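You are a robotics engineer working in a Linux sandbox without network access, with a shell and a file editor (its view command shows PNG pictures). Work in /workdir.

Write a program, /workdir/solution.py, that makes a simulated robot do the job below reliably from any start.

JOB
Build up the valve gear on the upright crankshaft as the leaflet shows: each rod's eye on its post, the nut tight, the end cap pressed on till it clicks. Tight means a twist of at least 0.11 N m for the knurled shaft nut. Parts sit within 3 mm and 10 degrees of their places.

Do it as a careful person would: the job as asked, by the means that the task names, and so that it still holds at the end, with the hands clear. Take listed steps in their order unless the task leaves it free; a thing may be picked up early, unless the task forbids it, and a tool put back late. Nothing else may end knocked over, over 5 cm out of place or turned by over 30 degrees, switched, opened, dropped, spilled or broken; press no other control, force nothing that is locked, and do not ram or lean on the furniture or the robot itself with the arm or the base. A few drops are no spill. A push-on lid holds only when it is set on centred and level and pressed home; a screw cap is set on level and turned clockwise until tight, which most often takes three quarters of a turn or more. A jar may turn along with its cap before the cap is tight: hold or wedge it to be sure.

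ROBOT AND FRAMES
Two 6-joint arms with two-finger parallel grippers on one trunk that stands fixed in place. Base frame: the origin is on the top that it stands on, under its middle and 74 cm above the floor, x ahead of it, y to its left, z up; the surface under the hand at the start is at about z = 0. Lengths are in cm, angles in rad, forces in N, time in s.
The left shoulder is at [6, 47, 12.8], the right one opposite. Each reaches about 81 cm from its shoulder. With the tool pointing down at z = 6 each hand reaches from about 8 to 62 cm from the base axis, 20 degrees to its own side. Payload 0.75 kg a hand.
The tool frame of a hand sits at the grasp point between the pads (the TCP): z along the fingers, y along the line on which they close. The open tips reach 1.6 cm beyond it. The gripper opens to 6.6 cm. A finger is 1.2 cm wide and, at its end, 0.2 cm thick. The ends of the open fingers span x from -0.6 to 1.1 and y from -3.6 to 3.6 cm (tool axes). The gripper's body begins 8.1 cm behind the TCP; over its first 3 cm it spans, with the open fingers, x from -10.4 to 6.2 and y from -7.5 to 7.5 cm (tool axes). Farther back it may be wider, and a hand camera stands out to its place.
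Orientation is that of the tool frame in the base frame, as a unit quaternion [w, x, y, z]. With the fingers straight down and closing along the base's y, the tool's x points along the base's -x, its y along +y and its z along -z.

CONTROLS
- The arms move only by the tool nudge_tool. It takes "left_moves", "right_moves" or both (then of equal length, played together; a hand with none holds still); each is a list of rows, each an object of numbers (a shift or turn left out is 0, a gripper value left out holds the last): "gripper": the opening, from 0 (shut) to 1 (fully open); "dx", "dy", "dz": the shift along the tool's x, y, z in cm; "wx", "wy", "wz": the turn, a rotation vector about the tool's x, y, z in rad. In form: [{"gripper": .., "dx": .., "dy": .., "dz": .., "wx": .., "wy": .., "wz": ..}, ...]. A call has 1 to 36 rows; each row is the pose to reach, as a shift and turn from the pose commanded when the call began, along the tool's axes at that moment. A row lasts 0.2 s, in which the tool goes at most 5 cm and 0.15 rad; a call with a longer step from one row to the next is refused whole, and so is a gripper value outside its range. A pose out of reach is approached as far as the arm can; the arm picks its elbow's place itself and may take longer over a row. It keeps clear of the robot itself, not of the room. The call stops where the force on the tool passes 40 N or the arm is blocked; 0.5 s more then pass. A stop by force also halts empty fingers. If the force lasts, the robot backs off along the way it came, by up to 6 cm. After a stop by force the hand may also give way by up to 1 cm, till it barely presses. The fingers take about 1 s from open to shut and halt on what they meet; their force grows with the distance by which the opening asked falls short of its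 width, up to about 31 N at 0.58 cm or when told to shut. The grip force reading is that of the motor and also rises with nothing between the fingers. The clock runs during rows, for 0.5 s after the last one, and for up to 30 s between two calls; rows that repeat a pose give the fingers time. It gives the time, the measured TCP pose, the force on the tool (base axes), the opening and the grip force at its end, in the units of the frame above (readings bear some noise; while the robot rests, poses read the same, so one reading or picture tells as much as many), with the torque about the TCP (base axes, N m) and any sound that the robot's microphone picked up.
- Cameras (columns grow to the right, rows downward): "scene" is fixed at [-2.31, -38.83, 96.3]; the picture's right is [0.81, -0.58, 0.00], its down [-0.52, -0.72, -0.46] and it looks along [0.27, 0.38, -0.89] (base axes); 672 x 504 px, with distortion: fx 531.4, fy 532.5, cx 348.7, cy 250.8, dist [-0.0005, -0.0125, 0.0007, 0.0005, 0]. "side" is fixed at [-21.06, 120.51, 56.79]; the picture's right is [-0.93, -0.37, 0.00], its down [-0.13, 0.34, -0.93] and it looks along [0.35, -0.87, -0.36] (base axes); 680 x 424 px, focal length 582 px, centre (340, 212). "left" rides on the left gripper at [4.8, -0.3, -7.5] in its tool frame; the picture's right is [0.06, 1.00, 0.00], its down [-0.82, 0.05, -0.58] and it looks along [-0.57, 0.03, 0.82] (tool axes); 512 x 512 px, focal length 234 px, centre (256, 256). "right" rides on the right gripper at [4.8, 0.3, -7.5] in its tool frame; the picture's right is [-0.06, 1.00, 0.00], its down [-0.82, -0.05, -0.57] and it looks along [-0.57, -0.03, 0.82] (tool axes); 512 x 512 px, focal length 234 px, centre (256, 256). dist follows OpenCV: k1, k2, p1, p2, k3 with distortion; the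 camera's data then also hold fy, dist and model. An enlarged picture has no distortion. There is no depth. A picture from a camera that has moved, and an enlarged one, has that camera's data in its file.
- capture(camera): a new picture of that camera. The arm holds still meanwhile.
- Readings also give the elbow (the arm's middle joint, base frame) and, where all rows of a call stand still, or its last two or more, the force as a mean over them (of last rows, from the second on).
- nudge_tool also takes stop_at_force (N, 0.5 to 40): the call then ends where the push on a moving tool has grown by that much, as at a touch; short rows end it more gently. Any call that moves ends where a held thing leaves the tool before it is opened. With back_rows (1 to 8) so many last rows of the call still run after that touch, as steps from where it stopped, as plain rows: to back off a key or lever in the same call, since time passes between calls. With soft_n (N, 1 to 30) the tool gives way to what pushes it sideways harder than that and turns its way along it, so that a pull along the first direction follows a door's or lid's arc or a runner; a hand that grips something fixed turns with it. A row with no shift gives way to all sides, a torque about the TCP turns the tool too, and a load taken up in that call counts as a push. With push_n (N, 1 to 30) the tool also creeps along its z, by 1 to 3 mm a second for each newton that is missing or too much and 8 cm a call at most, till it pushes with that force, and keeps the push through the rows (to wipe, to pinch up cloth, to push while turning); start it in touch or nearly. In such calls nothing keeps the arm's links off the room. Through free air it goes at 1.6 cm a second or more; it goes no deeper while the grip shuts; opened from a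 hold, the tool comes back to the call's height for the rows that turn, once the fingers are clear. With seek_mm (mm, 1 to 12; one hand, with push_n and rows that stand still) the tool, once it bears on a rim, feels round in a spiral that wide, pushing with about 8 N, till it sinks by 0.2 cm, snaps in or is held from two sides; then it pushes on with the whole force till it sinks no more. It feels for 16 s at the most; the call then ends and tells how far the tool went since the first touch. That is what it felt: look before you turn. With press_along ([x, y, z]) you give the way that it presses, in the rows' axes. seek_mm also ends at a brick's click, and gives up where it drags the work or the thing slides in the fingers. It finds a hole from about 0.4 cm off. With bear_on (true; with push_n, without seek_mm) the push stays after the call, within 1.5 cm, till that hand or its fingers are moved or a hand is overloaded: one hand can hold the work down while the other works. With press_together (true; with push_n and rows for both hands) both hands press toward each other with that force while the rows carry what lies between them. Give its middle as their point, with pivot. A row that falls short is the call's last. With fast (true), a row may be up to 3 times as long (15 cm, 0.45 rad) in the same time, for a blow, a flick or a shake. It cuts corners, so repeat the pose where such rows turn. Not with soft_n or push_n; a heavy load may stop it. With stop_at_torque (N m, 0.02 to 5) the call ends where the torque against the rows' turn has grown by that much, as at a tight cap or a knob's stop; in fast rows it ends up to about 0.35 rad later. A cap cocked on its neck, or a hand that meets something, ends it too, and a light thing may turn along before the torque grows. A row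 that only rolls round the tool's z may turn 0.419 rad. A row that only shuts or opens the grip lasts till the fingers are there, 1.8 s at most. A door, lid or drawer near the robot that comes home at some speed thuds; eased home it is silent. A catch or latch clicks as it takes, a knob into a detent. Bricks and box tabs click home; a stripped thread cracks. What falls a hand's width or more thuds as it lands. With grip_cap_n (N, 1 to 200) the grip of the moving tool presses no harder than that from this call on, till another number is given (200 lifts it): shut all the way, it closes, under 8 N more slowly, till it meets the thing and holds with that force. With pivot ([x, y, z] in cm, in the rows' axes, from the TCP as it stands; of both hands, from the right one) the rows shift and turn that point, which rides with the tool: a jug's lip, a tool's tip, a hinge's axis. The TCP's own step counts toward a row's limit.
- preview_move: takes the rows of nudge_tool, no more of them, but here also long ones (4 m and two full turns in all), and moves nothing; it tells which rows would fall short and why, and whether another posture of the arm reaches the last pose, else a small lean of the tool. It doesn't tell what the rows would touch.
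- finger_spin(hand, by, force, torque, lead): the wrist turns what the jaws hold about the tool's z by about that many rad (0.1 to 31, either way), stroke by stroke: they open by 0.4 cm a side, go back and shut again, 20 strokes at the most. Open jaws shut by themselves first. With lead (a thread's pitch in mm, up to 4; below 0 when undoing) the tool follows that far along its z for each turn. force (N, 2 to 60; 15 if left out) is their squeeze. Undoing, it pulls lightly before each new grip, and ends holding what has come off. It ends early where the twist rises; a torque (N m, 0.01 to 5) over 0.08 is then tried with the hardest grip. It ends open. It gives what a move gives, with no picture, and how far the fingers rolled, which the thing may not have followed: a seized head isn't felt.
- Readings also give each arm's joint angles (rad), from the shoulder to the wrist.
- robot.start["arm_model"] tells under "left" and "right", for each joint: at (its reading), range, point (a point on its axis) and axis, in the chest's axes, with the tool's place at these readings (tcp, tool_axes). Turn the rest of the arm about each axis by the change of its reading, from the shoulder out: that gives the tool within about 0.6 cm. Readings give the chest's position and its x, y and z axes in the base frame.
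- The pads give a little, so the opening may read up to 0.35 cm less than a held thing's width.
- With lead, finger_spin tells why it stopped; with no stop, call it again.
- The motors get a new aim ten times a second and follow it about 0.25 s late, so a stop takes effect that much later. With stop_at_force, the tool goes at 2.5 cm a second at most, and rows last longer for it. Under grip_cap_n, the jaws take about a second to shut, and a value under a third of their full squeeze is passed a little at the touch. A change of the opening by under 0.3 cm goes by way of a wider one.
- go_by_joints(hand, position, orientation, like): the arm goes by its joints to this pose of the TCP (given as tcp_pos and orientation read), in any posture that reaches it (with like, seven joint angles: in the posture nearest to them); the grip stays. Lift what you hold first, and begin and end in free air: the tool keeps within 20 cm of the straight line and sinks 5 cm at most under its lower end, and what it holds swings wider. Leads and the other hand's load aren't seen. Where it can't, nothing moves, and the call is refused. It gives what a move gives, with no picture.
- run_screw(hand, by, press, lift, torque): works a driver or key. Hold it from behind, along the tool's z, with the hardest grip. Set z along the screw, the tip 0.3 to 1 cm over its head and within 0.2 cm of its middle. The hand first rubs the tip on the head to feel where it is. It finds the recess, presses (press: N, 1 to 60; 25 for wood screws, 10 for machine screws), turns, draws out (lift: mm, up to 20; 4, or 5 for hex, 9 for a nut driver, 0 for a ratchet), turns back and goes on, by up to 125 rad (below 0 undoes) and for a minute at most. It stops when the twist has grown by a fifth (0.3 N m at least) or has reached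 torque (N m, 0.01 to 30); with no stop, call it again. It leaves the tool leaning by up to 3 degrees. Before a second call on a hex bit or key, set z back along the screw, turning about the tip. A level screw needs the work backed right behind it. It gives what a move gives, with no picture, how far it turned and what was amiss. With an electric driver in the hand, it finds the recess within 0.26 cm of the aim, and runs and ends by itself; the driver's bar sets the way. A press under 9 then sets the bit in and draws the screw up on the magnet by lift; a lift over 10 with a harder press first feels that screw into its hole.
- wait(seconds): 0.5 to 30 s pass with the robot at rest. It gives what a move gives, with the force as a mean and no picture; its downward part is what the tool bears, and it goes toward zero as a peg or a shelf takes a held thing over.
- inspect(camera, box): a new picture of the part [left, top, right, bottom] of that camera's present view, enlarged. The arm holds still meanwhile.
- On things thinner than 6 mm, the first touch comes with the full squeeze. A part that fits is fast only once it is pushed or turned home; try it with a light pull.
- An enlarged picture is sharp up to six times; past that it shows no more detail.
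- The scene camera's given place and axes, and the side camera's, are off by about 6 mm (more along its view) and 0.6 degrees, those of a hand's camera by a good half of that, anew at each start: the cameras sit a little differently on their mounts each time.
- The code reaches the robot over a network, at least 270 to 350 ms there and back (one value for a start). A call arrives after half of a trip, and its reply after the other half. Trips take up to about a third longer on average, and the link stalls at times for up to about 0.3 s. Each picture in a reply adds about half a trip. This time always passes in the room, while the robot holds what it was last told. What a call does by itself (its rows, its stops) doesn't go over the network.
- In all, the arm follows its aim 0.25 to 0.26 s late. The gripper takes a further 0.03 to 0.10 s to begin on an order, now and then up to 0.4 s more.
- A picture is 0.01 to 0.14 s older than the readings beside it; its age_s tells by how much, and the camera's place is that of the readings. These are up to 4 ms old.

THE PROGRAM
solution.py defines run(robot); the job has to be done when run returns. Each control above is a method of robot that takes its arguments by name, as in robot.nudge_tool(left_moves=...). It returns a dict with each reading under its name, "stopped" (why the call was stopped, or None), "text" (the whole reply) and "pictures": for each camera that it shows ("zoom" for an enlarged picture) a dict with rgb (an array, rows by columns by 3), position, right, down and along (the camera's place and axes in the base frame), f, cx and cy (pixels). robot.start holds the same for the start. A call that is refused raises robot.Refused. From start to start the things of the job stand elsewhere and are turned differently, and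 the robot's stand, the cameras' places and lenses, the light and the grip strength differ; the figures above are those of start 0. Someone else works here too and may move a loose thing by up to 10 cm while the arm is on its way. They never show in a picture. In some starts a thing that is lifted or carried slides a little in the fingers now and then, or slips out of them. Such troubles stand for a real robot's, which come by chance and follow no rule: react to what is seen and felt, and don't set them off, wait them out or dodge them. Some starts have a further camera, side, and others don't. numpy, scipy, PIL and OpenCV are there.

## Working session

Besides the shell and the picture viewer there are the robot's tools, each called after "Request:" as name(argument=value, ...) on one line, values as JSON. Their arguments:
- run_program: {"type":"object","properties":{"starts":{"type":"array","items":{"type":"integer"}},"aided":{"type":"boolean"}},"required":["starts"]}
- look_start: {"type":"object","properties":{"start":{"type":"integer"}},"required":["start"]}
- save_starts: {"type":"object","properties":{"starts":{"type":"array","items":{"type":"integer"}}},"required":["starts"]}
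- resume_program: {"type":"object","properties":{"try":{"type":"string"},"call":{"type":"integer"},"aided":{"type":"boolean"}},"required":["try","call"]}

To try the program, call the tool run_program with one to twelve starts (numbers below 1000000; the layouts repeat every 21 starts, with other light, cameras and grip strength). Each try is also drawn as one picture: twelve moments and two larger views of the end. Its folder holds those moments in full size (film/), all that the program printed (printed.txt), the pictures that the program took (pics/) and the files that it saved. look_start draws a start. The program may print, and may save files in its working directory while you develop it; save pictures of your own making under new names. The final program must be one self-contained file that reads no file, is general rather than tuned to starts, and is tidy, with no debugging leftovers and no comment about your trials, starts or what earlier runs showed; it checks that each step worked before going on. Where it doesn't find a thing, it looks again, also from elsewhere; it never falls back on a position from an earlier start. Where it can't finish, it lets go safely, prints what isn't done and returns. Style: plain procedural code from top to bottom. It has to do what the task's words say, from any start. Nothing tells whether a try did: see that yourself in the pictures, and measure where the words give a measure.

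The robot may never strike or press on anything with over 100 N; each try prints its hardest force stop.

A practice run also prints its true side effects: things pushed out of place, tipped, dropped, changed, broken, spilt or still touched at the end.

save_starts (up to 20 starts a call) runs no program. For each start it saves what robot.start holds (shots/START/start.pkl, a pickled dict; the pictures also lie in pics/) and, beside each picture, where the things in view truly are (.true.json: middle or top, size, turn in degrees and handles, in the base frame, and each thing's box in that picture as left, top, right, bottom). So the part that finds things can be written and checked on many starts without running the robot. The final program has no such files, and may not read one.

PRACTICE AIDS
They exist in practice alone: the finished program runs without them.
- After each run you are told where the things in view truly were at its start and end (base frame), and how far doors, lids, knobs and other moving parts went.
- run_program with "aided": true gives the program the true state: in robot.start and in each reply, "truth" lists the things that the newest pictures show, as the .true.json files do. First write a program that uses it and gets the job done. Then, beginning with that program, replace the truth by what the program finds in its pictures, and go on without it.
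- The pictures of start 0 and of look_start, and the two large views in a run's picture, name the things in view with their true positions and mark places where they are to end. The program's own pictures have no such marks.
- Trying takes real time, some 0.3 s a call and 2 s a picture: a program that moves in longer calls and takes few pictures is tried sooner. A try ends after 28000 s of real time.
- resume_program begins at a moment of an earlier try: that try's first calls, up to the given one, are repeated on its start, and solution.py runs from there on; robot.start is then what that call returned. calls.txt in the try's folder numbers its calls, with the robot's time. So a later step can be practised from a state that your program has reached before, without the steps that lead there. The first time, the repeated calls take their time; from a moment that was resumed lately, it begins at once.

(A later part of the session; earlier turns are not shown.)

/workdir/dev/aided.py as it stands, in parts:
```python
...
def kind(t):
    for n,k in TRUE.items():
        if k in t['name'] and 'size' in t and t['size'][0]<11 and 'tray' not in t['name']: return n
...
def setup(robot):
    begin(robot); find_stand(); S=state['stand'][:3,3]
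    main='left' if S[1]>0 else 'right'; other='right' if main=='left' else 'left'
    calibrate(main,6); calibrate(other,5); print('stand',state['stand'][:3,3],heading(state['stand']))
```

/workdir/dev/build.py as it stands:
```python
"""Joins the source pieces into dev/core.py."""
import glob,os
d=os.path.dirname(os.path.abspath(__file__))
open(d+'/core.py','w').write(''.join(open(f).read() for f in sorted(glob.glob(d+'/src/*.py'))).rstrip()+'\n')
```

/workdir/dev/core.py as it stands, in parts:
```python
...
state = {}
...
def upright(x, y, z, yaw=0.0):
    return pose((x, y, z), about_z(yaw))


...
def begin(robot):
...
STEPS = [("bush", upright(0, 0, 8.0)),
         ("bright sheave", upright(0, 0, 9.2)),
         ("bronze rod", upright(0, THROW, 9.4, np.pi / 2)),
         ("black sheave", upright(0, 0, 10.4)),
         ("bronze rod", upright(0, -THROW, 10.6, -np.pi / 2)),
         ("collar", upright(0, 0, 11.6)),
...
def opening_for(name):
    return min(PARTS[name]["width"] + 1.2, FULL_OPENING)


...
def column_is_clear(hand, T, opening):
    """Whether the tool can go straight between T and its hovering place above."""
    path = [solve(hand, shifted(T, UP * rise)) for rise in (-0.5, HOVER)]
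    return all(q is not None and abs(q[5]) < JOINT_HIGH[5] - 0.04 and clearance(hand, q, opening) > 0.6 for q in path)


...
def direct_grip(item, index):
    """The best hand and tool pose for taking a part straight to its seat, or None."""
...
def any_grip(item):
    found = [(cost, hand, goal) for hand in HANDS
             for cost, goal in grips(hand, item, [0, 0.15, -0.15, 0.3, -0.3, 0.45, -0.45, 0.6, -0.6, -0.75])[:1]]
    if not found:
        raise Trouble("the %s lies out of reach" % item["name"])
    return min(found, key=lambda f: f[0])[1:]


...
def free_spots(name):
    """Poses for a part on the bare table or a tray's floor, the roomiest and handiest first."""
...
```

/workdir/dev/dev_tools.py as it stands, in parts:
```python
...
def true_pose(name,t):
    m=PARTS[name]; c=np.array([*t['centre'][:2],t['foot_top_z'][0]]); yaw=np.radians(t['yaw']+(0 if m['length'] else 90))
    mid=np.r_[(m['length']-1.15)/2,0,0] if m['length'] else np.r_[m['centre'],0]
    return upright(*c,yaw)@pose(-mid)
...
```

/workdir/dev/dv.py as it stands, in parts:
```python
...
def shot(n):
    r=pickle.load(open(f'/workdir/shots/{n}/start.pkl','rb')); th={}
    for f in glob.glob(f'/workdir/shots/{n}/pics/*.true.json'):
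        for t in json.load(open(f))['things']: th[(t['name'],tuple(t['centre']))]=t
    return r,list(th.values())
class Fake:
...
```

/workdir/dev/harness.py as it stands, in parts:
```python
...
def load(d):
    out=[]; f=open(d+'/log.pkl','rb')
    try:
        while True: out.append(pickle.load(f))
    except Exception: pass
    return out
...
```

View /tmp/a.png

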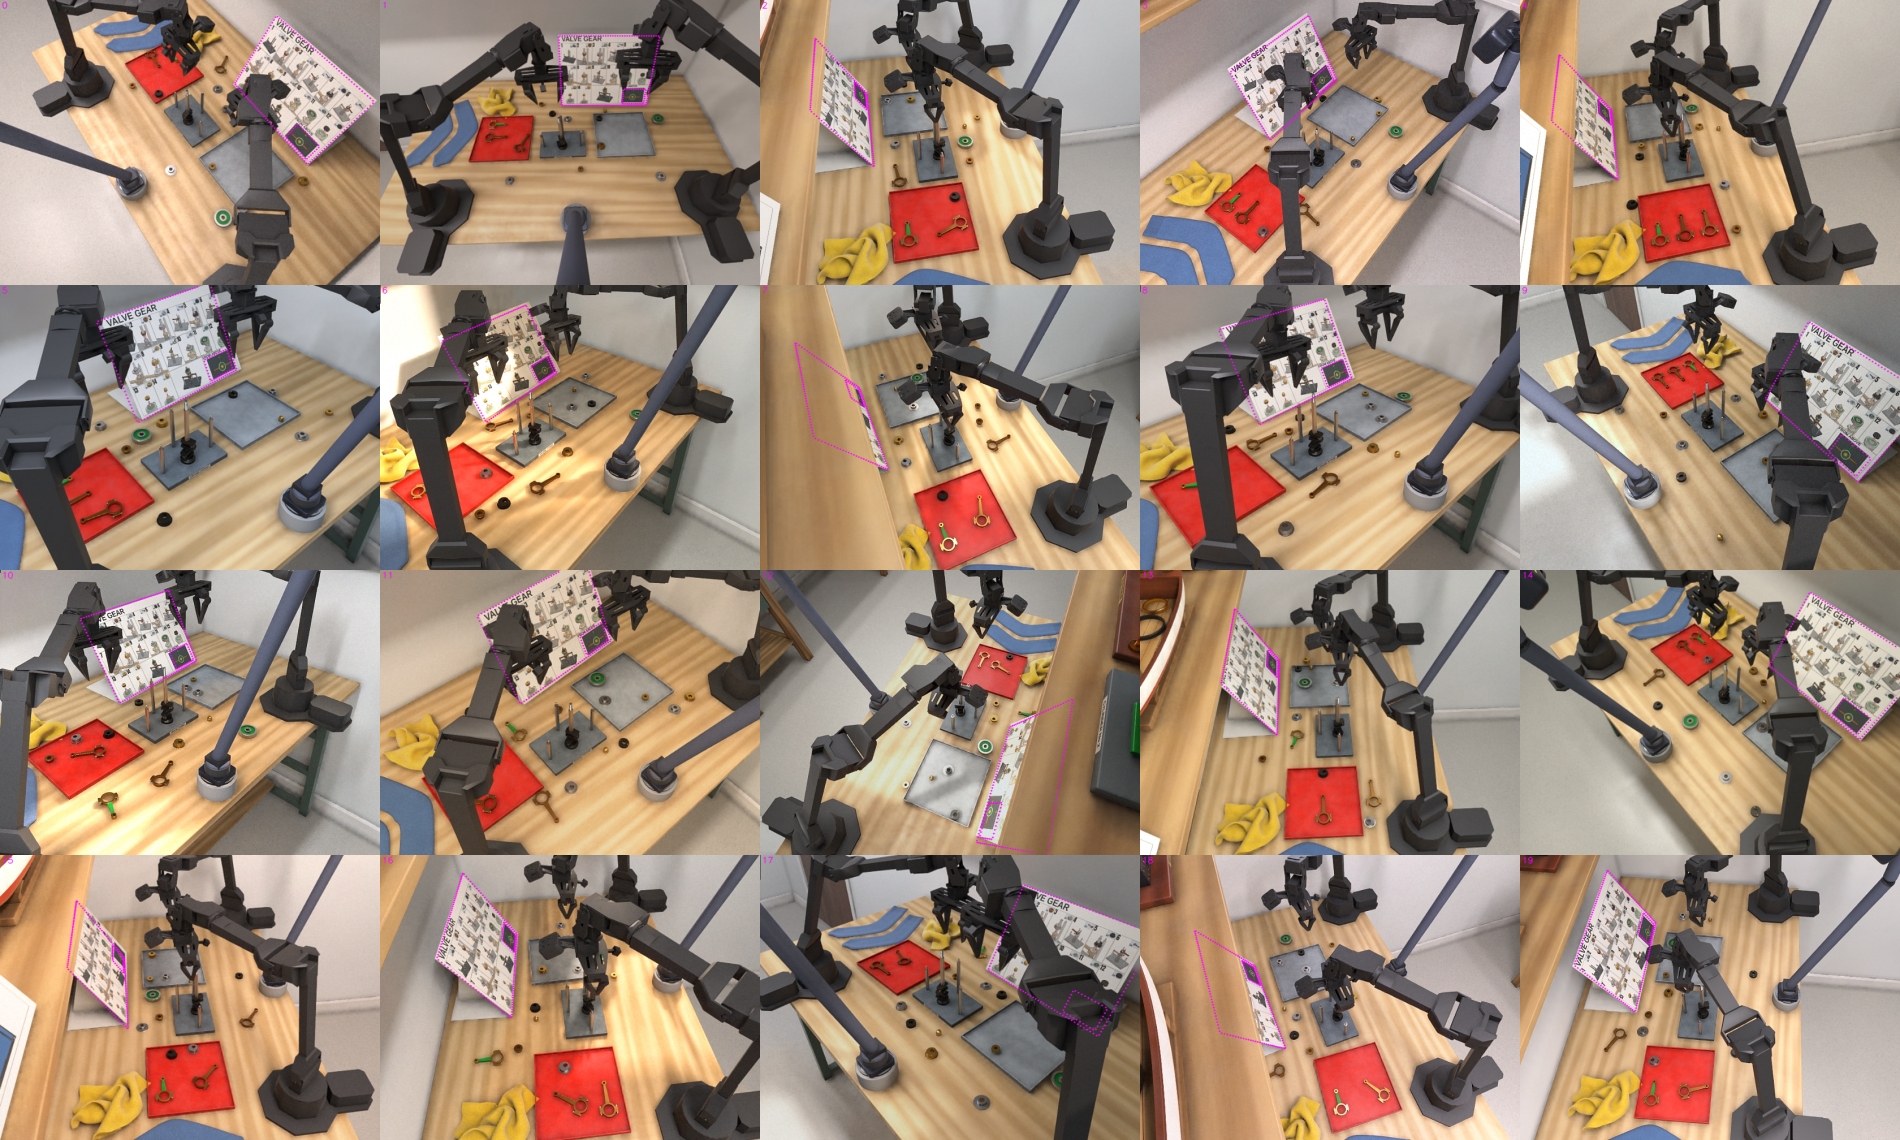

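```bash
cd /workdir; sed -i "/state\['dbg'\]/d" dev/src/f_calibrate.py; python3 dev/build.py
sed -i "s/begin(robot); find_stand(); S=/begin(robot); find_stand(); find_leaflet(); S=/; s/calibrate(other,5); print/calibrate(other,5); find_leaflet(); print/" dev/aided.py
cat > dev/plan_test.py <<'E'
import sys; sys.path.insert(0,'/workdir/dev')
from dv import *
import aided,time
from dev_tools import *
LL=pickle.load(open('/workdir/dev/leaflets.pkl','rb'))
for n in range(21):
    r,th=shot(n); begin(Fake(r)); st=[t for t in th if 'stand' in t['name']][0]
    state.update(stand=upright(st['centre'][0]-1.5,st['centre'][1],0),leaflet=LL[n],clutter=np.zeros((0,2)))
    state['loose']=[dict(name=aided.kind(t),pose=true_pose(aided.kind(t),t)) for t in th if aided.kind(t)]
    out=[]; t0=time.time(); used=[]
    for i,(name,_) in enumerate(STEPS):
        its=[it for it in state['loose'] if it['name']==name]
        if not its: out.append('?'); continue
        it=its[0]; state['loose']=[o for o in state['loose'] if o is not it]
        d=direct_grip(it,i)
        if d: out.append(d[0][0].upper()); continue
        try: h,g=any_grip(it)
        except Trouble: out.append('!!'+name+str(it['pose'][:2,3])); continue
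        held=inv(g)@it['pose']
        for k,T in enumerate(free_spots(name)):
            if column_is_clear(h,T@inv(held),opening_for(name)) and direct_grip(dict(name=name,pose=T),i):
                l=np.arccos(-g[2,2]); out.append(h[0]+('%.2f'%l if l>.01 else '')+('/%.2f'%g[2,1] if abs(g[2,1])>.01 else '')+('#%d'%k if k>12 else '')); break
        else: out.append('NOSPOT')
    print(n,st['centre'][:2],' '.join(out),'%.0fs'%(time.time()-t0))
E
python3 dev/plan_test.py
```

```text
0 [30.5, 9.5] L L L L L L r L L r0.15 r0.30 r r 4s
1 [30.5, 4.5] L L L L L r0.45 r L l0.15 r r L r 10s
2 [30.5, 9.5] L l0.15 L L L r r L r L r L L 7s
3 [30.5, 9.5] L L L L L L r L l0.30 r r r L 5s
4 [30.5, -0.5] L L L L l R R L R r0.30 R R R 2s
5 [30.5, 9.5] L L L L L r L L r L r r0.45 r 4s
6 [30.5, 4.5] L L L L L r L L r r0.30 r r r 6s
7 [30.5, 9.5] L L L L L r l0.15 L r r r0.15 L r 5s
8 [30.5, 9.5] L L L L L r L L r r l0.15 r L 5s
9 [30.5, 9.5] L l0.15 L L L L l0.15 L L r L r r0.15 5s
10 [30.5, -10.5] l l l l R R R l R r0.15 R R R 6s
11 [25.5, 9.5] L L L L L r0.15 r0.45 L r r L r L 4s
12 [30.5, 9.5] L L L L l r L l0.45/-0.25 L l0.15 r r r 6s
13 [30.5, 9.5] L L L L L l0.15 r L r r r r0.45 r 6s
14 [30.5, -0.5] R L L L l R l0.15 L R R r0.60 R R 3s
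15 [30.5, 9.5] L L L L L L r L r r0.15 L r L 4s
16 [30.5, 9.5] L L L L L r r l0.15/-0.07 r r r L L 7s
17 [30.5, 9.5] L L L l0.15 L L L l0.15/-0.12 r0.15 r L r L 7s
18 [30.5, 9.5] L L l0.30/-0.17 L L r L L r r r r0.15 r0.30 9s
19 [30.5, 9.5] L L L L L r L L L r L r r 4s
20 [30.5, 9.5] L L L L L r r L L r r0.15 r L 5s
```

Request:
run_program(starts=[0,4,10,12,14,18], aided=true)

```text
start 0: the program ran to its end; ended at 134 s after 78 calls; force stops 0; side effects: gear bush is still touched; picture: runs/012_start0/film.png
truly, at the start (base frame, cm): bronze bearing bush middle [20.5, 36.0, 0.6], turned -38.0 degrees; bright eccentric sheave middle [44.0, 5.9, 0.6], turned 143.0 degrees; bronze strap rod middle [56.6, 24.0, 0.5], turned 31.0 degrees; black eccentric sheave middle [26.9, 26.6, 1.0], turned -104.0 degrees; bronze strap rod middle [34.8, 42.4, 0.9], turned -96.0 degrees; flanged steel collar middle [47.2, 15.3, 0.6], turned 73.0 degrees; brass pump sheave middle [47.4, -31.8, 0.6], turned 73.0 degrees; green pump rod middle [42.0, 39.4, 0.9], turned -90.0 degrees; flanged steel collar middle [13.4, -2.5, 0.6], turned 62.0 degrees; solid flywheel middle [17.7, -25.8, 0.7], turned -89.0 degrees; black drive coupling middle [49.0, -0.4, 0.5], turned 126.0 degrees; knurled shaft nut middle [25.4, -10.0, 1.0], turned -91.0 degrees; domed end cap middle [39.9, -17.4, 1.2], turned -143.0 degrees; crankshaft stand middle [30.5, 9.5, 9.8], turned -90.0 degrees; shallow grey tray middle [35.0, -16.5, 0.7], turned -90.0 degrees; shallow red tray middle [35.0, 35.5, 0.7], turned -90.0 degrees
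truly, at the end (base frame, cm): bronze bearing bush middle [29.0, 9.5, 10.8], turned -89.0 degrees; bright eccentric sheave middle [44.0, 5.9, 0.6], turned 143.0 degrees; bronze strap rod middle [56.6, 24.0, 0.5], turned 31.0 degrees; black eccentric sheave middle [26.9, 26.6, 1.0], turned -104.0 degrees; bronze strap rod middle [34.8, 42.4, 0.9], turned -96.0 degrees; flanged steel collar middle [47.2, 15.3, 0.6], turned 73.0 degrees; brass pump sheave middle [47.4, -31.8, 0.6], turned 73.0 degrees; green pump rod middle [42.0, 39.4, 0.9], turned -90.0 degrees; flanged steel collar middle [13.4, -2.5, 0.6], turned 62.0 degrees; solid flywheel middle [17.7, -25.8, 0.7], turned -89.0 degrees; black drive coupling middle [49.0, -0.4, 0.5], turned 126.0 degrees; knurled shaft nut middle [25.4, -10.0, 1.0], turned -91.0 degrees; domed end cap middle [39.9, -17.4, 1.2], turned -143.0 degrees; crankshaft stand middle [30.5, 9.5, 9.8], turned -90.0 degrees; shallow grey tray middle [35.0, -16.5, 0.7], turned -90.0 degrees; shallow red tray middle [35.0, 35.5, 0.7], turned -90.0 degrees
CRASH text'][:200].replace('\n',' ')); recover()
                                                                           ~~~~~~~^^
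  File "/workdir/dev/aided.py", line 37, in recover
    elif name: raise Trouble('still holding')
               ^^^^^^^^^^^^^^^^^^^^^^^^^^^^^^
core.Trouble: still holding
wall 209 cpu 15

start 4: the program ran to its end; ended at 136 s after 80 calls; force stops 0; side effects: gear bush is still touched; picture: runs/012_start4/film.png
truly, at the start (base frame, cm): bronze bearing bush middle [20.4, 33.0, 0.6], turned -95.0 degrees; bright eccentric sheave middle [18.9, 14.9, 0.6], turned -32.0 degrees; bronze strap rod middle [28.0, 28.7, 0.9], turned -90.0 degrees; black eccentric sheave middle [48.4, 15.9, 0.6], turned 18.0 degrees; bronze strap rod middle [35.0, 28.7, 0.9], turned -90.0 degrees; flanged steel collar middle [31.7, -20.0, 1.0], turned -63.0 degrees; brass pump sheave middle [20.1, -17.6, 0.6], turned -63.0 degrees; green pump rod middle [42.0, 29.4, 0.9], turned -90.0 degrees; flanged steel collar middle [31.9, -28.4, 1.0], turned 26.0 degrees; solid flywheel middle [20.5, -29.6, 0.7], turned 119.0 degrees; black drive coupling middle [43.9, -5.7, 0.5], turned -120.0 degrees; knurled shaft nut middle [42.6, -11.3, 0.6], turned 68.0 degrees; domed end cap middle [13.3, -14.4, 0.8], turned -123.0 degrees; crankshaft stand middle [30.5, -0.5, 9.8], turned -90.0 degrees; shallow grey tray middle [35.1, -26.5, 0.7], turned -90.0 degrees; shallow red tray middle [35.0, 25.5, 0.7], turned -90.0 degrees
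truly, at the end (base frame, cm): bronze bearing bush middle [29.0, -0.5, 11.0], turned -135.0 degrees; bright eccentric sheave middle [18.9, 14.9, 0.6], turned -32.0 degrees; bronze strap rod middle [28.0, 28.7, 0.9], turned -90.0 degrees; black eccentric sheave middle [48.4, 15.9, 0.6], turned 18.0 degrees; bronze strap rod middle [35.0, 28.7, 0.9], turned -90.0 degrees; flanged steel collar middle [31.7, -20.0, 1.0], turned -63.0 degrees; brass pump sheave middle [20.1, -17.6, 0.6], turned -63.0 degrees; green pump rod middle [42.0, 29.4, 0.9], turned -90.0 degrees; flanged steel collar middle [31.9, -28.4, 1.0], turned 26.0 degrees; solid flywheel middle [20.5, -29.6, 0.7], turned 119.0 degrees; black drive coupling middle [43.9, -5.7, 0.5], turned -120.0 degrees; knurled shaft nut middle [42.6, -11.3, 0.6], turned 68.0 degrees; domed end cap middle [13.3, -14.4, 0.8], turned -123.0 degrees; crankshaft stand middle [30.5, -0.5, 9.8], turned -90.0 degrees; shallow grey tray middle [35.1, -26.5, 0.7], turned -90.0 degrees; shallow red tray middle [35.0, 25.5, 0.7], turned -90.0 degrees
CRASH text'][:200].replace('\n',' ')); recover()
                                                                           ~~~~~~~^^
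  File "/workdir/dev/aided.py", line 37, in recover
    elif name: raise Trouble('still holding')
               ^^^^^^^^^^^^^^^^^^^^^^^^^^^^^^
core.Trouble: still holding
wall 213 cpu 15

start 10: the program ran to its end; ended at 129 s after 80 calls; force stops 0; side effects: none; picture: runs/012_start10/film.png
truly, at the start (base frame, cm): bronze bearing bush middle [39.7, 23.6, 1.0], turned -35.0 degrees; bright eccentric sheave middle [42.4, 13.6, 1.1], turned 6.0 degrees; bronze strap rod middle [34.3, 14.8, 0.9], turned 57.0 degrees; black eccentric sheave middle [37.3, 5.7, 1.0], turned -40.0 degrees; bronze strap rod middle [13.0, 5.8, 0.5], turned -68.0 degrees; flanged steel collar middle [39.6, -30.3, 1.0], turned -92.0 degrees; brass pump sheave middle [19.0, -5.6, 0.6], turned -66.0 degrees; green pump rod middle [14.4, 22.0, 0.5], turned 157.0 degrees; flanged steel collar middle [34.2, -30.7, 1.0], turned 91.0 degrees; solid flywheel middle [7.5, -23.6, 0.7], turned -36.0 degrees; black drive coupling middle [44.9, -12.3, 0.5], turned 96.0 degrees; knurled shaft nut middle [41.6, -36.2, 1.0], turned -153.0 degrees; domed end cap middle [20.5, -21.1, 0.8], turned 82.0 degrees; shallow red tray middle [35.0, 15.5, 0.7], turned -90.0 degrees; crankshaft stand middle [30.5, -10.5, 9.8], turned -90.0 degrees; yellow duster middle [56.2, 22.4, 1.9], its own corners [[65.4, 28.7, 1.5], [64.7, 18.0, 0.3], [45.4, 16.5, 0.5], [60.3, 32.4, 1.5]], 30% lying open
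truly, at the end (base frame, cm): bronze bearing bush middle [12.6, -3.9, 0.6], turned -89.0 degrees; bright eccentric sheave middle [42.4, 13.6, 1.1], turned 6.0 degrees; bronze strap rod middle [34.3, 14.8, 0.9], turned 57.0 degrees; black eccentric sheave middle [37.3, 5.7, 1.0], turned -40.0 degrees; bronze strap rod middle [13.0, 5.8, 0.5], turned -68.0 degrees; flanged steel collar middle [39.6, -30.3, 1.0], turned -92.0 degrees; brass pump sheave middle [19.0, -5.6, 0.6], turned -66.0 degrees; green pump rod middle [14.4, 22.0, 0.5], turned 157.0 degrees; flanged steel collar middle [34.2, -30.7, 1.0], turned 91.0 degrees; solid flywheel middle [7.5, -23.6, 0.7], turned -36.0 degrees; black drive coupling middle [44.9, -12.3, 0.5], turned 96.0 degrees; knurled shaft nut middle [41.6, -36.2, 1.0], turned -153.0 degrees; domed end cap middle [20.5, -21.1, 0.8], turned 82.0 degrees; blue sock middle [40.0, 36.9, 0.3], its own corners (two of the hem, then the upper outer ends) [[21.9, 41.3, 0.6], [39.4, 28.5, 0.2], [59.4, 38.4, 0.3], [55.7, 45.0, 0.6]], the middle of its top edge [37.2, 38.1, 0.2], 100% lying open; shallow grey tray middle [35.3, -37.6, 0.7], turned -88.0 degrees; valve gear leaflet middle [60.2, -27.8, 13.3], turned -85.0 degrees
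CRASH ^^^^^
  File "solution.py", line 6, in main
    setup(robot); collect(); save('survey'); steps(0,11)
                                             ~~~~~^^^^^^
  File "/workdir/dev/aided.py", line 49, in steps
    else: raise Trouble('gave up')
          ^^^^^^^^^^^^^^^^^^^^^^^^
core.Trouble: gave up
wall 190 cpu 16

start 12: the program ran to its end; ended at 345 s after 214 calls; force stops 0; side effects: none; picture: runs/012_start12/film.png
truly, at the start (base frame, cm): bronze bearing bush middle [40.7, 19.0, 0.6], turned 166.0 degrees; bright eccentric sheave middle [17.1, 23.6, 0.6], turned 32.0 degrees; bronze strap rod middle [28.0, 38.7, 0.9], turned -90.0 degrees; black eccentric sheave middle [38.8, 45.0, 1.1], turned 110.0 degrees; bronze strap rod middle [37.1, 37.2, 0.9], turned -19.0 degrees; flanged steel collar middle [33.6, -13.6, 1.0], turned 63.0 degrees; brass pump sheave middle [42.0, 12.1, 0.6], turned 3.0 degrees; green pump rod middle [54.1, 18.9, 0.5], turned -175.0 degrees; flanged steel collar middle [11.0, -2.2, 0.6], turned -112.0 degrees; solid flywheel middle [42.7, -0.5, 0.7], turned 94.0 degrees; black drive coupling middle [41.3, -26.4, 0.9], turned -117.0 degrees; knurled shaft nut middle [22.2, -23.8, 0.6], turned 22.0 degrees; domed end cap middle [29.4, -18.4, 1.2], turned 11.0 degrees; crankshaft stand middle [30.5, 9.5, 9.8], turned -90.0 degrees; shallow grey tray middle [35.0, -16.5, 0.7], turned -90.0 degrees; shallow red tray middle [35.0, 35.5, 0.7], turned -90.0 degrees
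truly, at the end (base frame, cm): bronze bearing bush middle [29.0, 9.5, 8.6], turned 166.0 degrees; bright eccentric sheave middle [29.0, 9.9, 9.8], turned -91.0 degrees; bronze strap rod middle [29.0, 12.9, 9.9], turned 90.0 degrees; black eccentric sheave middle [29.0, 9.1, 11.0], turned -90.0 degrees; bronze strap rod middle [29.0, 6.0, 11.1], turned -90.0 degrees; flanged steel collar middle [35.2, -21.9, 1.0], turned 57.0 degrees; brass pump sheave middle [42.0, 12.1, 0.6], turned 3.0 degrees; green pump rod middle [54.1, 18.9, 0.5], turned -175.0 degrees; flanged steel collar middle [11.0, -2.2, 0.6], turned -112.0 degrees; solid flywheel middle [42.7, -0.5, 0.7], turned 94.0 degrees; black drive coupling middle [41.3, -26.4, 0.9], turned -117.0 degrees; knurled shaft nut middle [22.2, -23.8, 0.6], turned 22.0 degrees; domed end cap middle [29.4, -18.4, 1.2], turned 11.0 degrees; shallow red tray middle [35.0, 35.5, 0.7], turned -90.0 degrees; yellow duster middle [56.2, 42.4, 1.9], its own corners [[65.4, 48.7, 1.5], [64.7, 38.0, 0.3], [45.4, 36.5, 0.6], [60.3, 52.4, 1.5]], 30% lying open; blue sock middle [40.0, 56.9, 0.3], its own corners (two of the hem, then the upper outer ends) [[21.9, 61.3, 0.6], [39.4, 48.5, 0.2], [59.4, 58.4, 0.3], [55.7, 65.0, 0.6]], the middle of its top edge [37.2, 58.1, 0.2], 100% lying open
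CRASH ^^^^^
  File "solution.py", line 6, in main
    setup(robot); collect(); save('survey'); steps(0,11)
                                             ~~~~~^^^^^^
  File "/workdir/dev/aided.py", line 49, in steps
    else: raise Trouble('gave up')
          ^^^^^^^^^^^^^^^^^^^^^^^^
core.Trouble: gave up
wall 585 cpu 25

start 14: the program ran to its end; ended at 285 s after 182 calls; force stops 0; side effects: gear astern is still touched; picture: runs/012_start14/film.png
truly, at the start (base frame, cm): bronze bearing bush middle [45.2, -4.0, 0.6], turned 8.0 degrees; bright eccentric sheave middle [37.2, 18.2, 1.0], turned 83.0 degrees; bronze strap rod middle [16.2, 25.1, 0.5], turned -172.0 degrees; black eccentric sheave middle [10.0, 13.7, 0.6], turned 156.0 degrees; bronze strap rod middle [35.0, 28.7, 0.9], turned -90.0 degrees; flanged steel collar middle [10.1, -21.8, 0.6], turned -116.0 degrees; brass pump sheave middle [46.8, 2.6, 0.6], turned -126.0 degrees; green pump rod middle [42.0, 29.4, 0.9], turned -90.0 degrees; flanged steel collar middle [31.1, -17.0, 1.0], turned -123.0 degrees; solid flywheel middle [14.3, 0.7, 0.7], turned 47.0 degrees; black drive coupling middle [9.4, -35.3, 0.5], turned 68.0 degrees; knurled shaft nut middle [37.8, -17.8, 1.0], turned -84.0 degrees; domed end cap middle [39.4, -10.1, 0.8], turned -174.0 degrees; crankshaft stand middle [30.5, -0.5, 9.8], turned -90.0 degrees; shallow red tray middle [35.0, 25.5, 0.7], turned -90.0 degrees; shallow grey tray middle [36.3, -25.7, 0.7], turned -89.0 degrees
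truly, at the end (base frame, cm): bronze bearing bush middle [29.0, -0.5, 8.6], turned -57.0 degrees; bright eccentric sheave middle [29.0, -0.1, 9.8], turned -90.0 degrees; bronze strap rod middle [29.0, 2.9, 9.9], turned 90.0 degrees; black eccentric sheave middle [29.0, -0.9, 11.5], turned -89.0 degrees; bronze strap rod middle [35.0, 28.7, 0.9], turned -90.0 degrees; flanged steel collar middle [10.1, -21.8, 0.6], turned -116.0 degrees; brass pump sheave middle [46.8, 2.6, 0.6], turned -126.0 degrees; green pump rod middle [42.0, 29.4, 0.9], turned -90.0 degrees; flanged steel collar middle [31.1, -17.0, 1.0], turned -123.0 degrees; solid flywheel middle [14.3, 0.7, 0.7], turned 47.0 degrees; black drive coupling middle [9.4, -35.3, 0.5], turned 68.0 degrees; knurled shaft nut middle [37.8, -17.8, 1.0], turned -84.0 degrees; domed end cap middle [39.4, -10.1, 0.8], turned -174.0 degrees; crankshaft stand middle [30.5, -0.5, 9.8], turned -90.0 degrees; shallow grey tray middle [36.3, -25.7, 0.7], turned -89.0 degrees; shallow red tray middle [35.0, 25.5, 0.7], turned -90.0 degrees
CRASH text'][:200].replace('\n',' ')); recover()
                                                                           ~~~~~~~^^
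  File "/workdir/dev/aided.py", line 37, in recover
    elif name: raise Trouble('still holding')
               ^^^^^^^^^^^^^^^^^^^^^^^^^^^^^^
core.Trouble: still holding
wall 477 cpu 17

start 18: the program ran to its end; ended at 700 s after 439 calls; force stops 0; side effects: none; picture: runs/012_start18/film.png
truly, at the start (base frame, cm): bronze bearing bush middle [43.0, 18.5, 0.6], turned -178.0 degrees; bright eccentric sheave middle [43.5, 3.5, 0.6], turned -157.0 degrees; bronze strap rod middle [57.8, 21.7, 0.5], turned 10.0 degrees; black eccentric sheave middle [46.4, 10.3, 0.6], turned -54.0 degrees; bronze strap rod middle [26.7, 38.9, 0.9], turned -58.0 degrees; flanged steel collar middle [42.7, -24.7, 1.0], turned 26.0 degrees; brass pump sheave middle [19.4, 2.8, 0.6], turned 78.0 degrees; green pump rod middle [39.5, 38.2, 0.9], turned -94.0 degrees; flanged steel collar middle [33.1, -16.9, 1.0], turned -118.0 degrees; solid flywheel middle [36.7, -36.5, 0.7], turned -105.0 degrees; black drive coupling middle [32.4, -26.4, 0.9], turned 16.0 degrees; knurled shaft nut middle [18.1, -25.9, 0.6], turned -76.0 degrees; domed end cap middle [47.0, -1.4, 0.8], turned -42.0 degrees; crankshaft stand middle [30.5, 9.5, 9.8], turned -90.0 degrees; shallow grey tray middle [35.0, -16.5, 0.7], turned -90.0 degrees; shallow red tray middle [32.3, 34.8, 0.7], turned -94.0 degrees
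truly, at the end (base frame, cm): bronze bearing bush middle [29.0, 9.5, 8.6], turned 174.0 degrees; bright eccentric sheave middle [29.0, 9.9, 9.8], turned -87.0 degrees; bronze strap rod middle [29.0, 6.1, 11.1], turned -90.0 degrees; black eccentric sheave middle [29.0, 9.1, 11.0], turned -90.0 degrees; bronze strap rod middle [29.0, 12.9, 9.9], turned 90.0 degrees; flanged steel collar middle [29.0, 9.5, 12.2], turned -69.0 degrees; brass pump sheave middle [29.4, 9.5, 13.3], turned -89.0 degrees; green pump rod middle [31.8, 9.5, 13.4], turned -1.0 degrees; flanged steel collar middle [29.0, 9.5, 14.5], turned -63.0 degrees; solid flywheel middle [29.0, 9.5, 15.7], turned -90.0 degrees; black drive coupling middle [17.6, 8.1, 0.5], turned 120.0 degrees; knurled shaft nut middle [18.1, -25.9, 0.6], turned -76.0 degrees; domed end cap middle [47.0, -1.4, 0.8], turned -42.0 degrees; shallow red tray middle [32.3, 34.8, 0.7], turned -94.0 degrees; yellow duster middle [56.2, 42.5, 1.9], its own corners [[65.4, 48.7, 1.5], [64.6, 38.0, 0.3], [45.4, 36.5, 0.5], [60.3, 52.5, 1.5]], 30% lying open; blue sock middle [40.0, 57.0, 0.3], its own corners (two of the hem, then the upper outer ends) [[21.9, 61.3, 0.6], [39.3, 48.5, 0.2], [59.4, 58.4, 0.3], [55.6, 65.0, 0.6]], the middle of its top edge [37.2, 58.1, 0.2], 100% lying open
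CRASH ^^^^^
  File "solution.py", line 6, in main
    setup(robot); collect(); save('survey'); steps(0,11)
                                             ~~~~~^^^^^^
  File "/workdir/dev/aided.py", line 49, in steps
    else: raise Trouble('gave up')
          ^^^^^^^^^^^^^^^^^^^^^^^^
core.Trouble: gave up
wall 1379 cpu 41
```

```bash
cd /workdir; for s in 0 4 10; do echo == $s; grep -v "^ *File\|^    \|Traceback\|^$" runs/012_start$s/out.txt | cut -c1-200 | head -32; done
```

```text
== 0
[27] stand [28.679  9.517  0.   ] 0.002679532802408157
[58] loose 13
[58] CHECKPOINT survey call 58 t 100.4
[60] look bush 0.75 [-0.43   0.379 -0.078 -0.001 -0.001 -0.   ]
[60] take bush left direct True [19.936 35.895 -0.078] lean 0.00
[62] at grasp [-0.062 -0.046  0.034]
[63] width 2.48
[64] CHECKPOINT held0 call 64 t 111.5
[67] held bush 0.81 [ 0.043 -0.038  0.048  0.009  0.002 -0.001]
[68]   aim [0.008 0.067 0.012] 0
[69] peck 19.65 (0, 0, 0) [ 0.096 -0.064 18.678] [-0.7, 2.1, -0.1]
[73]   aim [ 0.007 -0.048  0.009] 2
[74] peck 17.1 (0, 0, 0) [ 0.012 -0.002 16.69 ] [-0.2, 1.6, 1.7]
[78] TROUBLE the bush jams on the way down | time: 134.2 left_tcp_pos: [29.04, 8.61, 12.51] left_orientation: [0.029, 0.502, 0.864, 0.003] left_ft_force: [1.2, -0.8, 2.9] left_torque: [0.13, 0.13, -0.
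core.Trouble: the bush jams on the way down
During handling of the above exception, another exception occurred:
core.Trouble: still holding
== 4
[27] stand [28.662 -0.417  0.   ] 0.017407031979380986
[58] loose 13
[58] CHECKPOINT survey call 58 t 99.2
[60] look bush 0.76 [-0.558 -0.012  0.12   0.    -0.003 -0.   ]
[62] look bush 0.76 [ 0.    -0.017 -0.056 -0.004 -0.002  0.002]
[62] take bush left direct True [19.842 33.02   0.064] lean 0.00
[64] at grasp [0.123 0.041 0.021]
[65] width 2.47
[66] CHECKPOINT held0 call 66 t 112.5
[69] held bush 0.82 [-0.089  0.033 -0.04  -0.003  0.003  0.001]
[70]   aim [ 0.078 -0.026  0.019] 0
[71] peck 19.65 (0, 0, 0) [ 0.065 -0.07  18.752] [-6.6, 11.8, -6.1]
[75]   aim [ 0.061 -0.143 -0.025] 2
[76] peck 17.1 (0, 0, 0) [-0.096  0.067 16.483] [1.2, -2.9, 3.1]
[80] TROUBLE the bush jams on the way down | time: 136.1 left_tcp_pos: [28.63, -1.58, 12.36] left_orientation: [0.015, 0.529, 0.848, -0.013] left_ft_force: [-2.3, 4.7, 5.6] left_mean force: [-1.8, 4.1
core.Trouble: the bush jams on the way down
During handling of the above exception, another exception occurred:
core.Trouble: still holding
== 10
[28] stand [ 28.395 -10.321   0.   ] 9.70447924242034e-05
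[60] loose 13
[60] CHECKPOINT survey call 60 t 97.2
[62] look bush 0.83 [-0.406  0.664 -0.003 -0.003 -0.001 -0.   ]
[64] look bush 0.84 [-0.065 -0.008  0.015  0.     0.001 -0.   ]
[64] take bush left direct False [38.892 23.591  0.413] lean 0.00
[68] at grasp [ 0.294 -0.17   0.299]
[69] width 2.5
[71] held bush 0.82 [ 0.171  0.107 -0.294  0.02  -0.004  0.   ]
[74] held bush 0.83 [ 0.006  0.002  0.005  0.001 -0.004  0.   ]
[76] set down at [11.894 -4.016  0.034] 0.005277171159980301
[80] TROUBLE no clear way for the right arm | time: 129.3 left_tcp_pos: [40.67, 36.89, 25.35] left_orientation: [0.021, -0.022, 1.0, -0.003] left_ft_force: [7.3, -2.5, 2.7] left_torque: [-0.01, -0.13,
[80] TROUBLE no clear way for the right arm | time: 129.3 left_tcp_pos: [40.67, 36.89, 25.35] left_orientation: [0.021, -0.022, 1.0, -0.003] left_ft_force: [7.3, -2.5, 2.7] left_torque: [-0.01, -0.13,
[80] TROUBLE no clear way for the right arm | time: 129.3 left_tcp_pos: [40.67, 36.89, 25.35] left_orientation: [0.021, -0.022, 1.0, -0.003] left_ft_force: [7.3, -2.5, 2.7] left_torque: [-0.01, -0.13,
[80] TROUBLE no clear way for the right arm | time: 129.3 left_tcp_pos: [40.67, 36.89, 25.35] left_orientation: [0.021, -0.022, 1.0, -0.003] left_ft_force: [7.3, -2.5, 2.7] left_torque: [-0.01, -0.13,
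core.Trouble: gave up
```

```bash
cd /workdir; for s in 12 14 18; do echo == $s; grep "TROUBLE\|SLIP\|REFIND\|NOT\|DONE\|bottom" runs/012_start$s/out.txt | cut -c1-220; done; grep -h "peck\|  aim" runs/012_start18/out.txt | cut -c1-120 | head -60
```

```text
== 12
[80] bottom [-0.023 -0.005  2.13 ] [-0.8, 0.0, 3.4]
[84] DONE 0 [('bronze beari', [29.0, 9.5, 8.6], 166.0, 0)]
[111] bottom [-0.022 -0.036  1.   ] [1.8, -2.7, 8.3]
[115] DONE 1 [('bright eccen', [29.0, 9.9, 9.8], -91.0, 0)]
[133] bottom [-0.017 -0.059  0.098] [0.7, -1.1, 15.2]
[137] DONE 2 [('bronze strap', [29.0, 12.9, 9.9], 90.0, 0), ('bronze strap', [37.1, 37.2, 0.9], -19.0, 0)]
[162] bottom [-0.006 -0.043 -0.056] [-0.2, -1.4, 15.4]
[166] DONE 3 [('black eccent', [29.0, 9.1, 11.0], -90.0, 0)]
[202] bottom [ 0.062 -0.074 -0.053] [3.0, -7.0, 4.9]
[206] DONE 4 [('bronze strap', [29.0, 12.9, 9.9], 90.0, 0), ('bronze strap', [29.0, 6.0, 11.1], -90.0, 0)]
[210] TROUBLE the collar is not where it was seen | time: 337.4 left_tcp_pos: [39.35, 37.26, 25.39] left_orientation: [-0.014, -0.039, 0.999, -0.007] left_ft_force: [6.7, -2.3, 2.7] left_torque: [0.1, 0.14, 0.01] left_gr
[214] TROUBLE no clear way for the left arm | time: 344.7 left_tcp_pos: [39.32, 37.26, 25.41] left_orientation: [-0.013, -0.039, 0.999, -0.007] left_ft_force: [4.6, -1.6, 1.5] left_mean force: [5.33, -1.7, 1.79] left_tor
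[214] TROUBLE no clear way for the left arm | time: 344.7 left_tcp_pos: [39.32, 37.26, 25.41] left_orientation: [-0.013, -0.039, 0.999, -0.007] left_ft_force: [4.6, -1.6, 1.5] left_mean force: [5.33, -1.7, 1.79] left_tor
[214] TROUBLE no clear way for the left arm | time: 344.7 left_tcp_pos: [39.32, 37.26, 25.41] left_orientation: [-0.013, -0.039, 0.999, -0.007] left_ft_force: [4.6, -1.6, 1.5] left_mean force: [5.33, -1.7, 1.79] left_tor
== 14
[106] bottom [0.033 0.039 2.238] [4.0, 7.5, 14.0]
[110] DONE 0 [('bronze beari', [29.0, -0.5, 8.6], -57.0, 0)]
[137] bottom [-0.01   0.089  1.003] [6.9, -14.9, 1.7]
[141] DONE 1 [('bright eccen', [29.0, -0.1, 9.8], -90.0, 0)]
[157] bottom [0.011 0.012 0.098] [4.6, -7.2, 4.9]
[161] DONE 2 [('bronze strap', [29.0, 2.9, 9.9], 90.0, 0), ('bronze strap', [35.0, 28.7, 0.9], -90.0, 0)]
[182] TROUBLE the black sheave jams on the way down | time: 284.4 left_tcp_pos: [28.79, -0.53, 13.0] left_orientation: [-0.036, -0.661, 0.75, 0.003] left_ft_force: [3.1, -3.8, 5.2] left_torque: [0.1, 0.15, -0.02] left_gr
    h=fetch(index); save('held%d'%index,hand=h); slip_on(h,index); print('DONE',index,truth(STEPS[index][0])); save('done%d'%index); break
    print('TROUBLE',e,'|',state['reply']['text'][:200].replace('\n',' ')); recover()
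== 18
[77] bottom [-0.03  -0.003  2.135] [1.6, -2.3, 4.0]
[81] DONE 0 [('bronze beari', [29.0, 9.5, 8.6], 174.0, 0)]
[106] bottom [0.015 0.017 0.828] [1.0, -1.3, 3.4]
[110] DONE 1 [('bright eccen', [29.0, 9.9, 9.8], -87.0, 0)]
[143] bottom [-0.    -0.017  0.143] [2.1, -4.8, 6.2]
[147] DONE 2 [('bronze strap', [13.7, -0.1, 0.5], -60.0, 0), ('bronze strap', [29.0, 12.9, 9.9], 90.0, 0)]
[193] bottom [ 0.001 -0.013 -0.035] [3.0, -3.0, 13.3]
[197] DONE 3 [('black eccent', [29.0, 9.1, 11.0], -90.0, 0)]
[214] bottom [-0.016 -0.059 -0.011] [3.5, -6.0, 5.9]
[218] DONE 4 [('bronze strap', [29.0, 6.1, 11.1], -90.0, 0), ('bronze strap', [29.0, 12.9, 9.9], 90.0, 0)]
[272] bottom [ 0.021 -0.048 -0.094] [1.2, -2.4, 13.0]
[276] DONE 5 [('flanged stee', [29.0, 9.5, 12.2], -69.0, 0), ('flanged stee', [9.8, -6.1, 0.6], -90.0, 0)]
[307] bottom [ 0.039 -0.027 -0.055] [-1.9, 2.5, 10.2]
[311] DONE 6 [('brass pump s', [29.4, 9.5, 13.3], -90.0, 0)]
[349] bottom [0.04  0.012 0.005] [6.3, -8.5, 5.3]
[353] DONE 7 [('green pump r', [31.8, 9.5, 13.4], -1.0, 0)]
[373] bottom [ 0.077 -0.089 -0.09 ] [4.7, -5.4, 4.1]
[377] DONE 8 [('flanged stee', [29.0, 9.5, 12.2], -68.0, 0), ('flanged stee', [29.0, 9.5, 14.5], -63.0, 0)]
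[417] bottom [ 0.041 -0.067 -0.081] [3.2, -5.2, 5.0]
[421] DONE 9 [('solid flywhe', [29.0, 9.5, 15.7], -90.0, 0)]
[439] TROUBLE no clear way for the left arm | time: 699.9 left_tcp_pos: [39.3, 37.49, 25.43] left_orientation: [-0.011, -0.003, 1.0, 0.006] left_ft_force: [2.9, -0.5, -0.1] left_torque: [0.07, -0.01, -0.01] left_grip_wid
[439] TROUBLE no clear way for the left arm | time: 699.9 left_tcp_pos: [39.3, 37.49, 25.43] left_orientation: [-0.011, -0.003, 1.0, 0.006] left_ft_force: [2.9, -0.5, -0.1] left_torque: [0.07, -0.01, -0.01] left_grip_wid
[439] TROUBLE no clear way for the left arm | time: 699.9 left_tcp_pos: [39.3, 37.49, 25.43] left_orientation: [-0.011, -0.003, 1.0, 0.006] left_ft_force: [2.9, -0.5, -0.1] left_torque: [0.07, -0.01, -0.01] left_grip_wid
[439] TROUBLE no clear way for the left arm | time: 699.9 left_tcp_pos: [39.3, 37.49, 25.43] left_orientation: [-0.011, -0.003, 1.0, 0.006] left_ft_force: [2.9, -0.5, -0.1] left_torque: [0.07, -0.01, -0.01] left_grip_wid
[70]   aim [ 0.072  0.045 -0.02 ] 0
[71] peck 19.65 (0, 0, 0) [ 0.144 -0.032 18.983] [-2.5, 4.0, -1.5]
[73]   aim [-0.003 -0.055  0.001] 1
[74] peck 17.1 (0, 0, 0) [-0.016  0.078 16.328] [-2.8, 3.6, -1.0]
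[97]   aim [-0.07  -0.051  0.008] 1
[98] peck 19.65 (0, 0, 0) [-0.219  0.008 18.635] [0.5, 1.7, 2.0]
[102]   aim [0.141 0.068 0.011] 2
[103] peck 17.1 (0, 0, 0) [ 0.01   0.025 16.364] [0.2, -1.5, 2.7]
[141]   aim [ 0.002 -0.009  0.007] 0
[142] peck 10.6 (0, 0, 0) [-0.082  0.08   9.609] [0.4, 0.4, 0.9]
[162]   aim [0.005 0.08  0.03 ] 0
[163] peck 19.65 (0, 0, 0) [ 0.053 -0.022 18.679] [-1.9, 4.1, -0.7]
[165]   aim [-0.006 -0.021  0.014] 1
[166] peck 17.1 (0, 0, 0) [-0.206 -0.084 17.234] [-4.3, 5.6, 8.5]
[172]   aim [ 0.099 -0.038  0.001] 2
[173] peck 17.1 (0, 0, 0) [ 0.026  0.212 17.266] [-0.9, 1.5, 12.7]
[176]   aim [-0.056 -0.005 -0.014] 0
[177] peck 17.1 (np.float64(0.16), np.float64(0.0), 0) [ 0.039 -0.054 16.794] [-3.2, 4.7, 2.9]
[183]   aim [-0.01   0.054 -0.003] 2
[184] peck 17.1 (np.float64(-0.07999999999999996), np.float64(0.13856406460551018), 0) [-0.116  0.217 17.269] [-2.9, 3.7
[188]   aim [-0.004 -0.024  0.02 ] 1
[189] peck 17.1 (np.float64(-0.08000000000000007), np.float64(-0.13856406460551016), 0) [ 0.006 -0.022 16.54 ] [1.9, -1.
[212]   aim [-0.002 -0.019 -0.027] 0
[213] peck 11.799999999999999 (0, 0, 0) [-0.044  0.034 10.769] [-1.6, 5.4, -0.4]
[265]   aim [-0.057 -0.074  0.012] 1
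[266] peck 19.65 (0, 0, 0) [-0.139 -0.047 18.87 ] [-0.6, 2.2, 1.2]
[268]   aim [ 0.029  0.013 -0.   ] 1
[269] peck 17.1 (0, 0, 0) [ 0.075 -0.038 16.331] [-2.5, 4.6, -0.1]
[294]   aim [0.061 0.017 0.01 ] 0
[295] peck 19.65 (0, 0, 0) [ 0.102 -0.197 18.621] [-1.3, 1.4, 0.6]
[299]   aim [0.077 0.038 0.039] 2
[300] peck 17.1 (0, 0, 0) [ 0.094 -0.066 16.759] [-1.7, 1.9, 5.4]
[303]   aim [ 0.006  0.021 -0.021] 0
[304] peck 17.1 (0, 0, 0) [-0.003  0.001 16.183] [-2.2, 4.6, 0.2]
[327]   aim [ 0.101  0.033 -0.035] 2
[328] peck 14.1 (0, 0, 0) [ 0.027 -0.069 13.861] [-4.4, 4.6, 10.0]
[334]   aim [-0.011  0.073 -0.019] 2
[335] peck 14.1 (0, 0, 0) [ 0.137 -0.298 14.066] [-6.5, 8.2, 11.0]
[341]   aim [ 0.028  0.095 -0.013] 2
[342] peck 14.1 (np.float64(0.16), np.float64(0.0), 0) [ 0.211 -0.367 13.838] [-2.5, 1.7, 11.0]
[347]   aim [ 0.012  0.011 -0.019] 2
[348] peck 14.1 (np.float64(-0.07999999999999996), np.float64(0.13856406460551018), 0) [-0.02   0.047 13.131] [-4.1, 5.1
[365]   aim [0.009 0.069 0.001] 0
[366] peck 19.65 (0, 0, 0) [ 0.153 -0.267 18.629] [-2.4, 3.1, 0.0]
[370]   aim [ 0.033 -0.08  -0.03 ] 2
[371] peck 17.1 (0, 0, 0) [ 0.06  -0.052 16.386] [-2.4, 2.5, 4.1]
[409]   aim [-0.014 -0.096  0.018] 2
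[410] peck 19.65 (0, 0, 0) [ 0.154 -0.201 18.912] [-1.0, 2.7, 0.2]
[414]   aim [ 0.056 -0.119  0.017] 2
[415] peck 17.1 (0, 0, 0) [ 0.014 -0.047 16.344] [-1.1, 0.9, -1.5]
```

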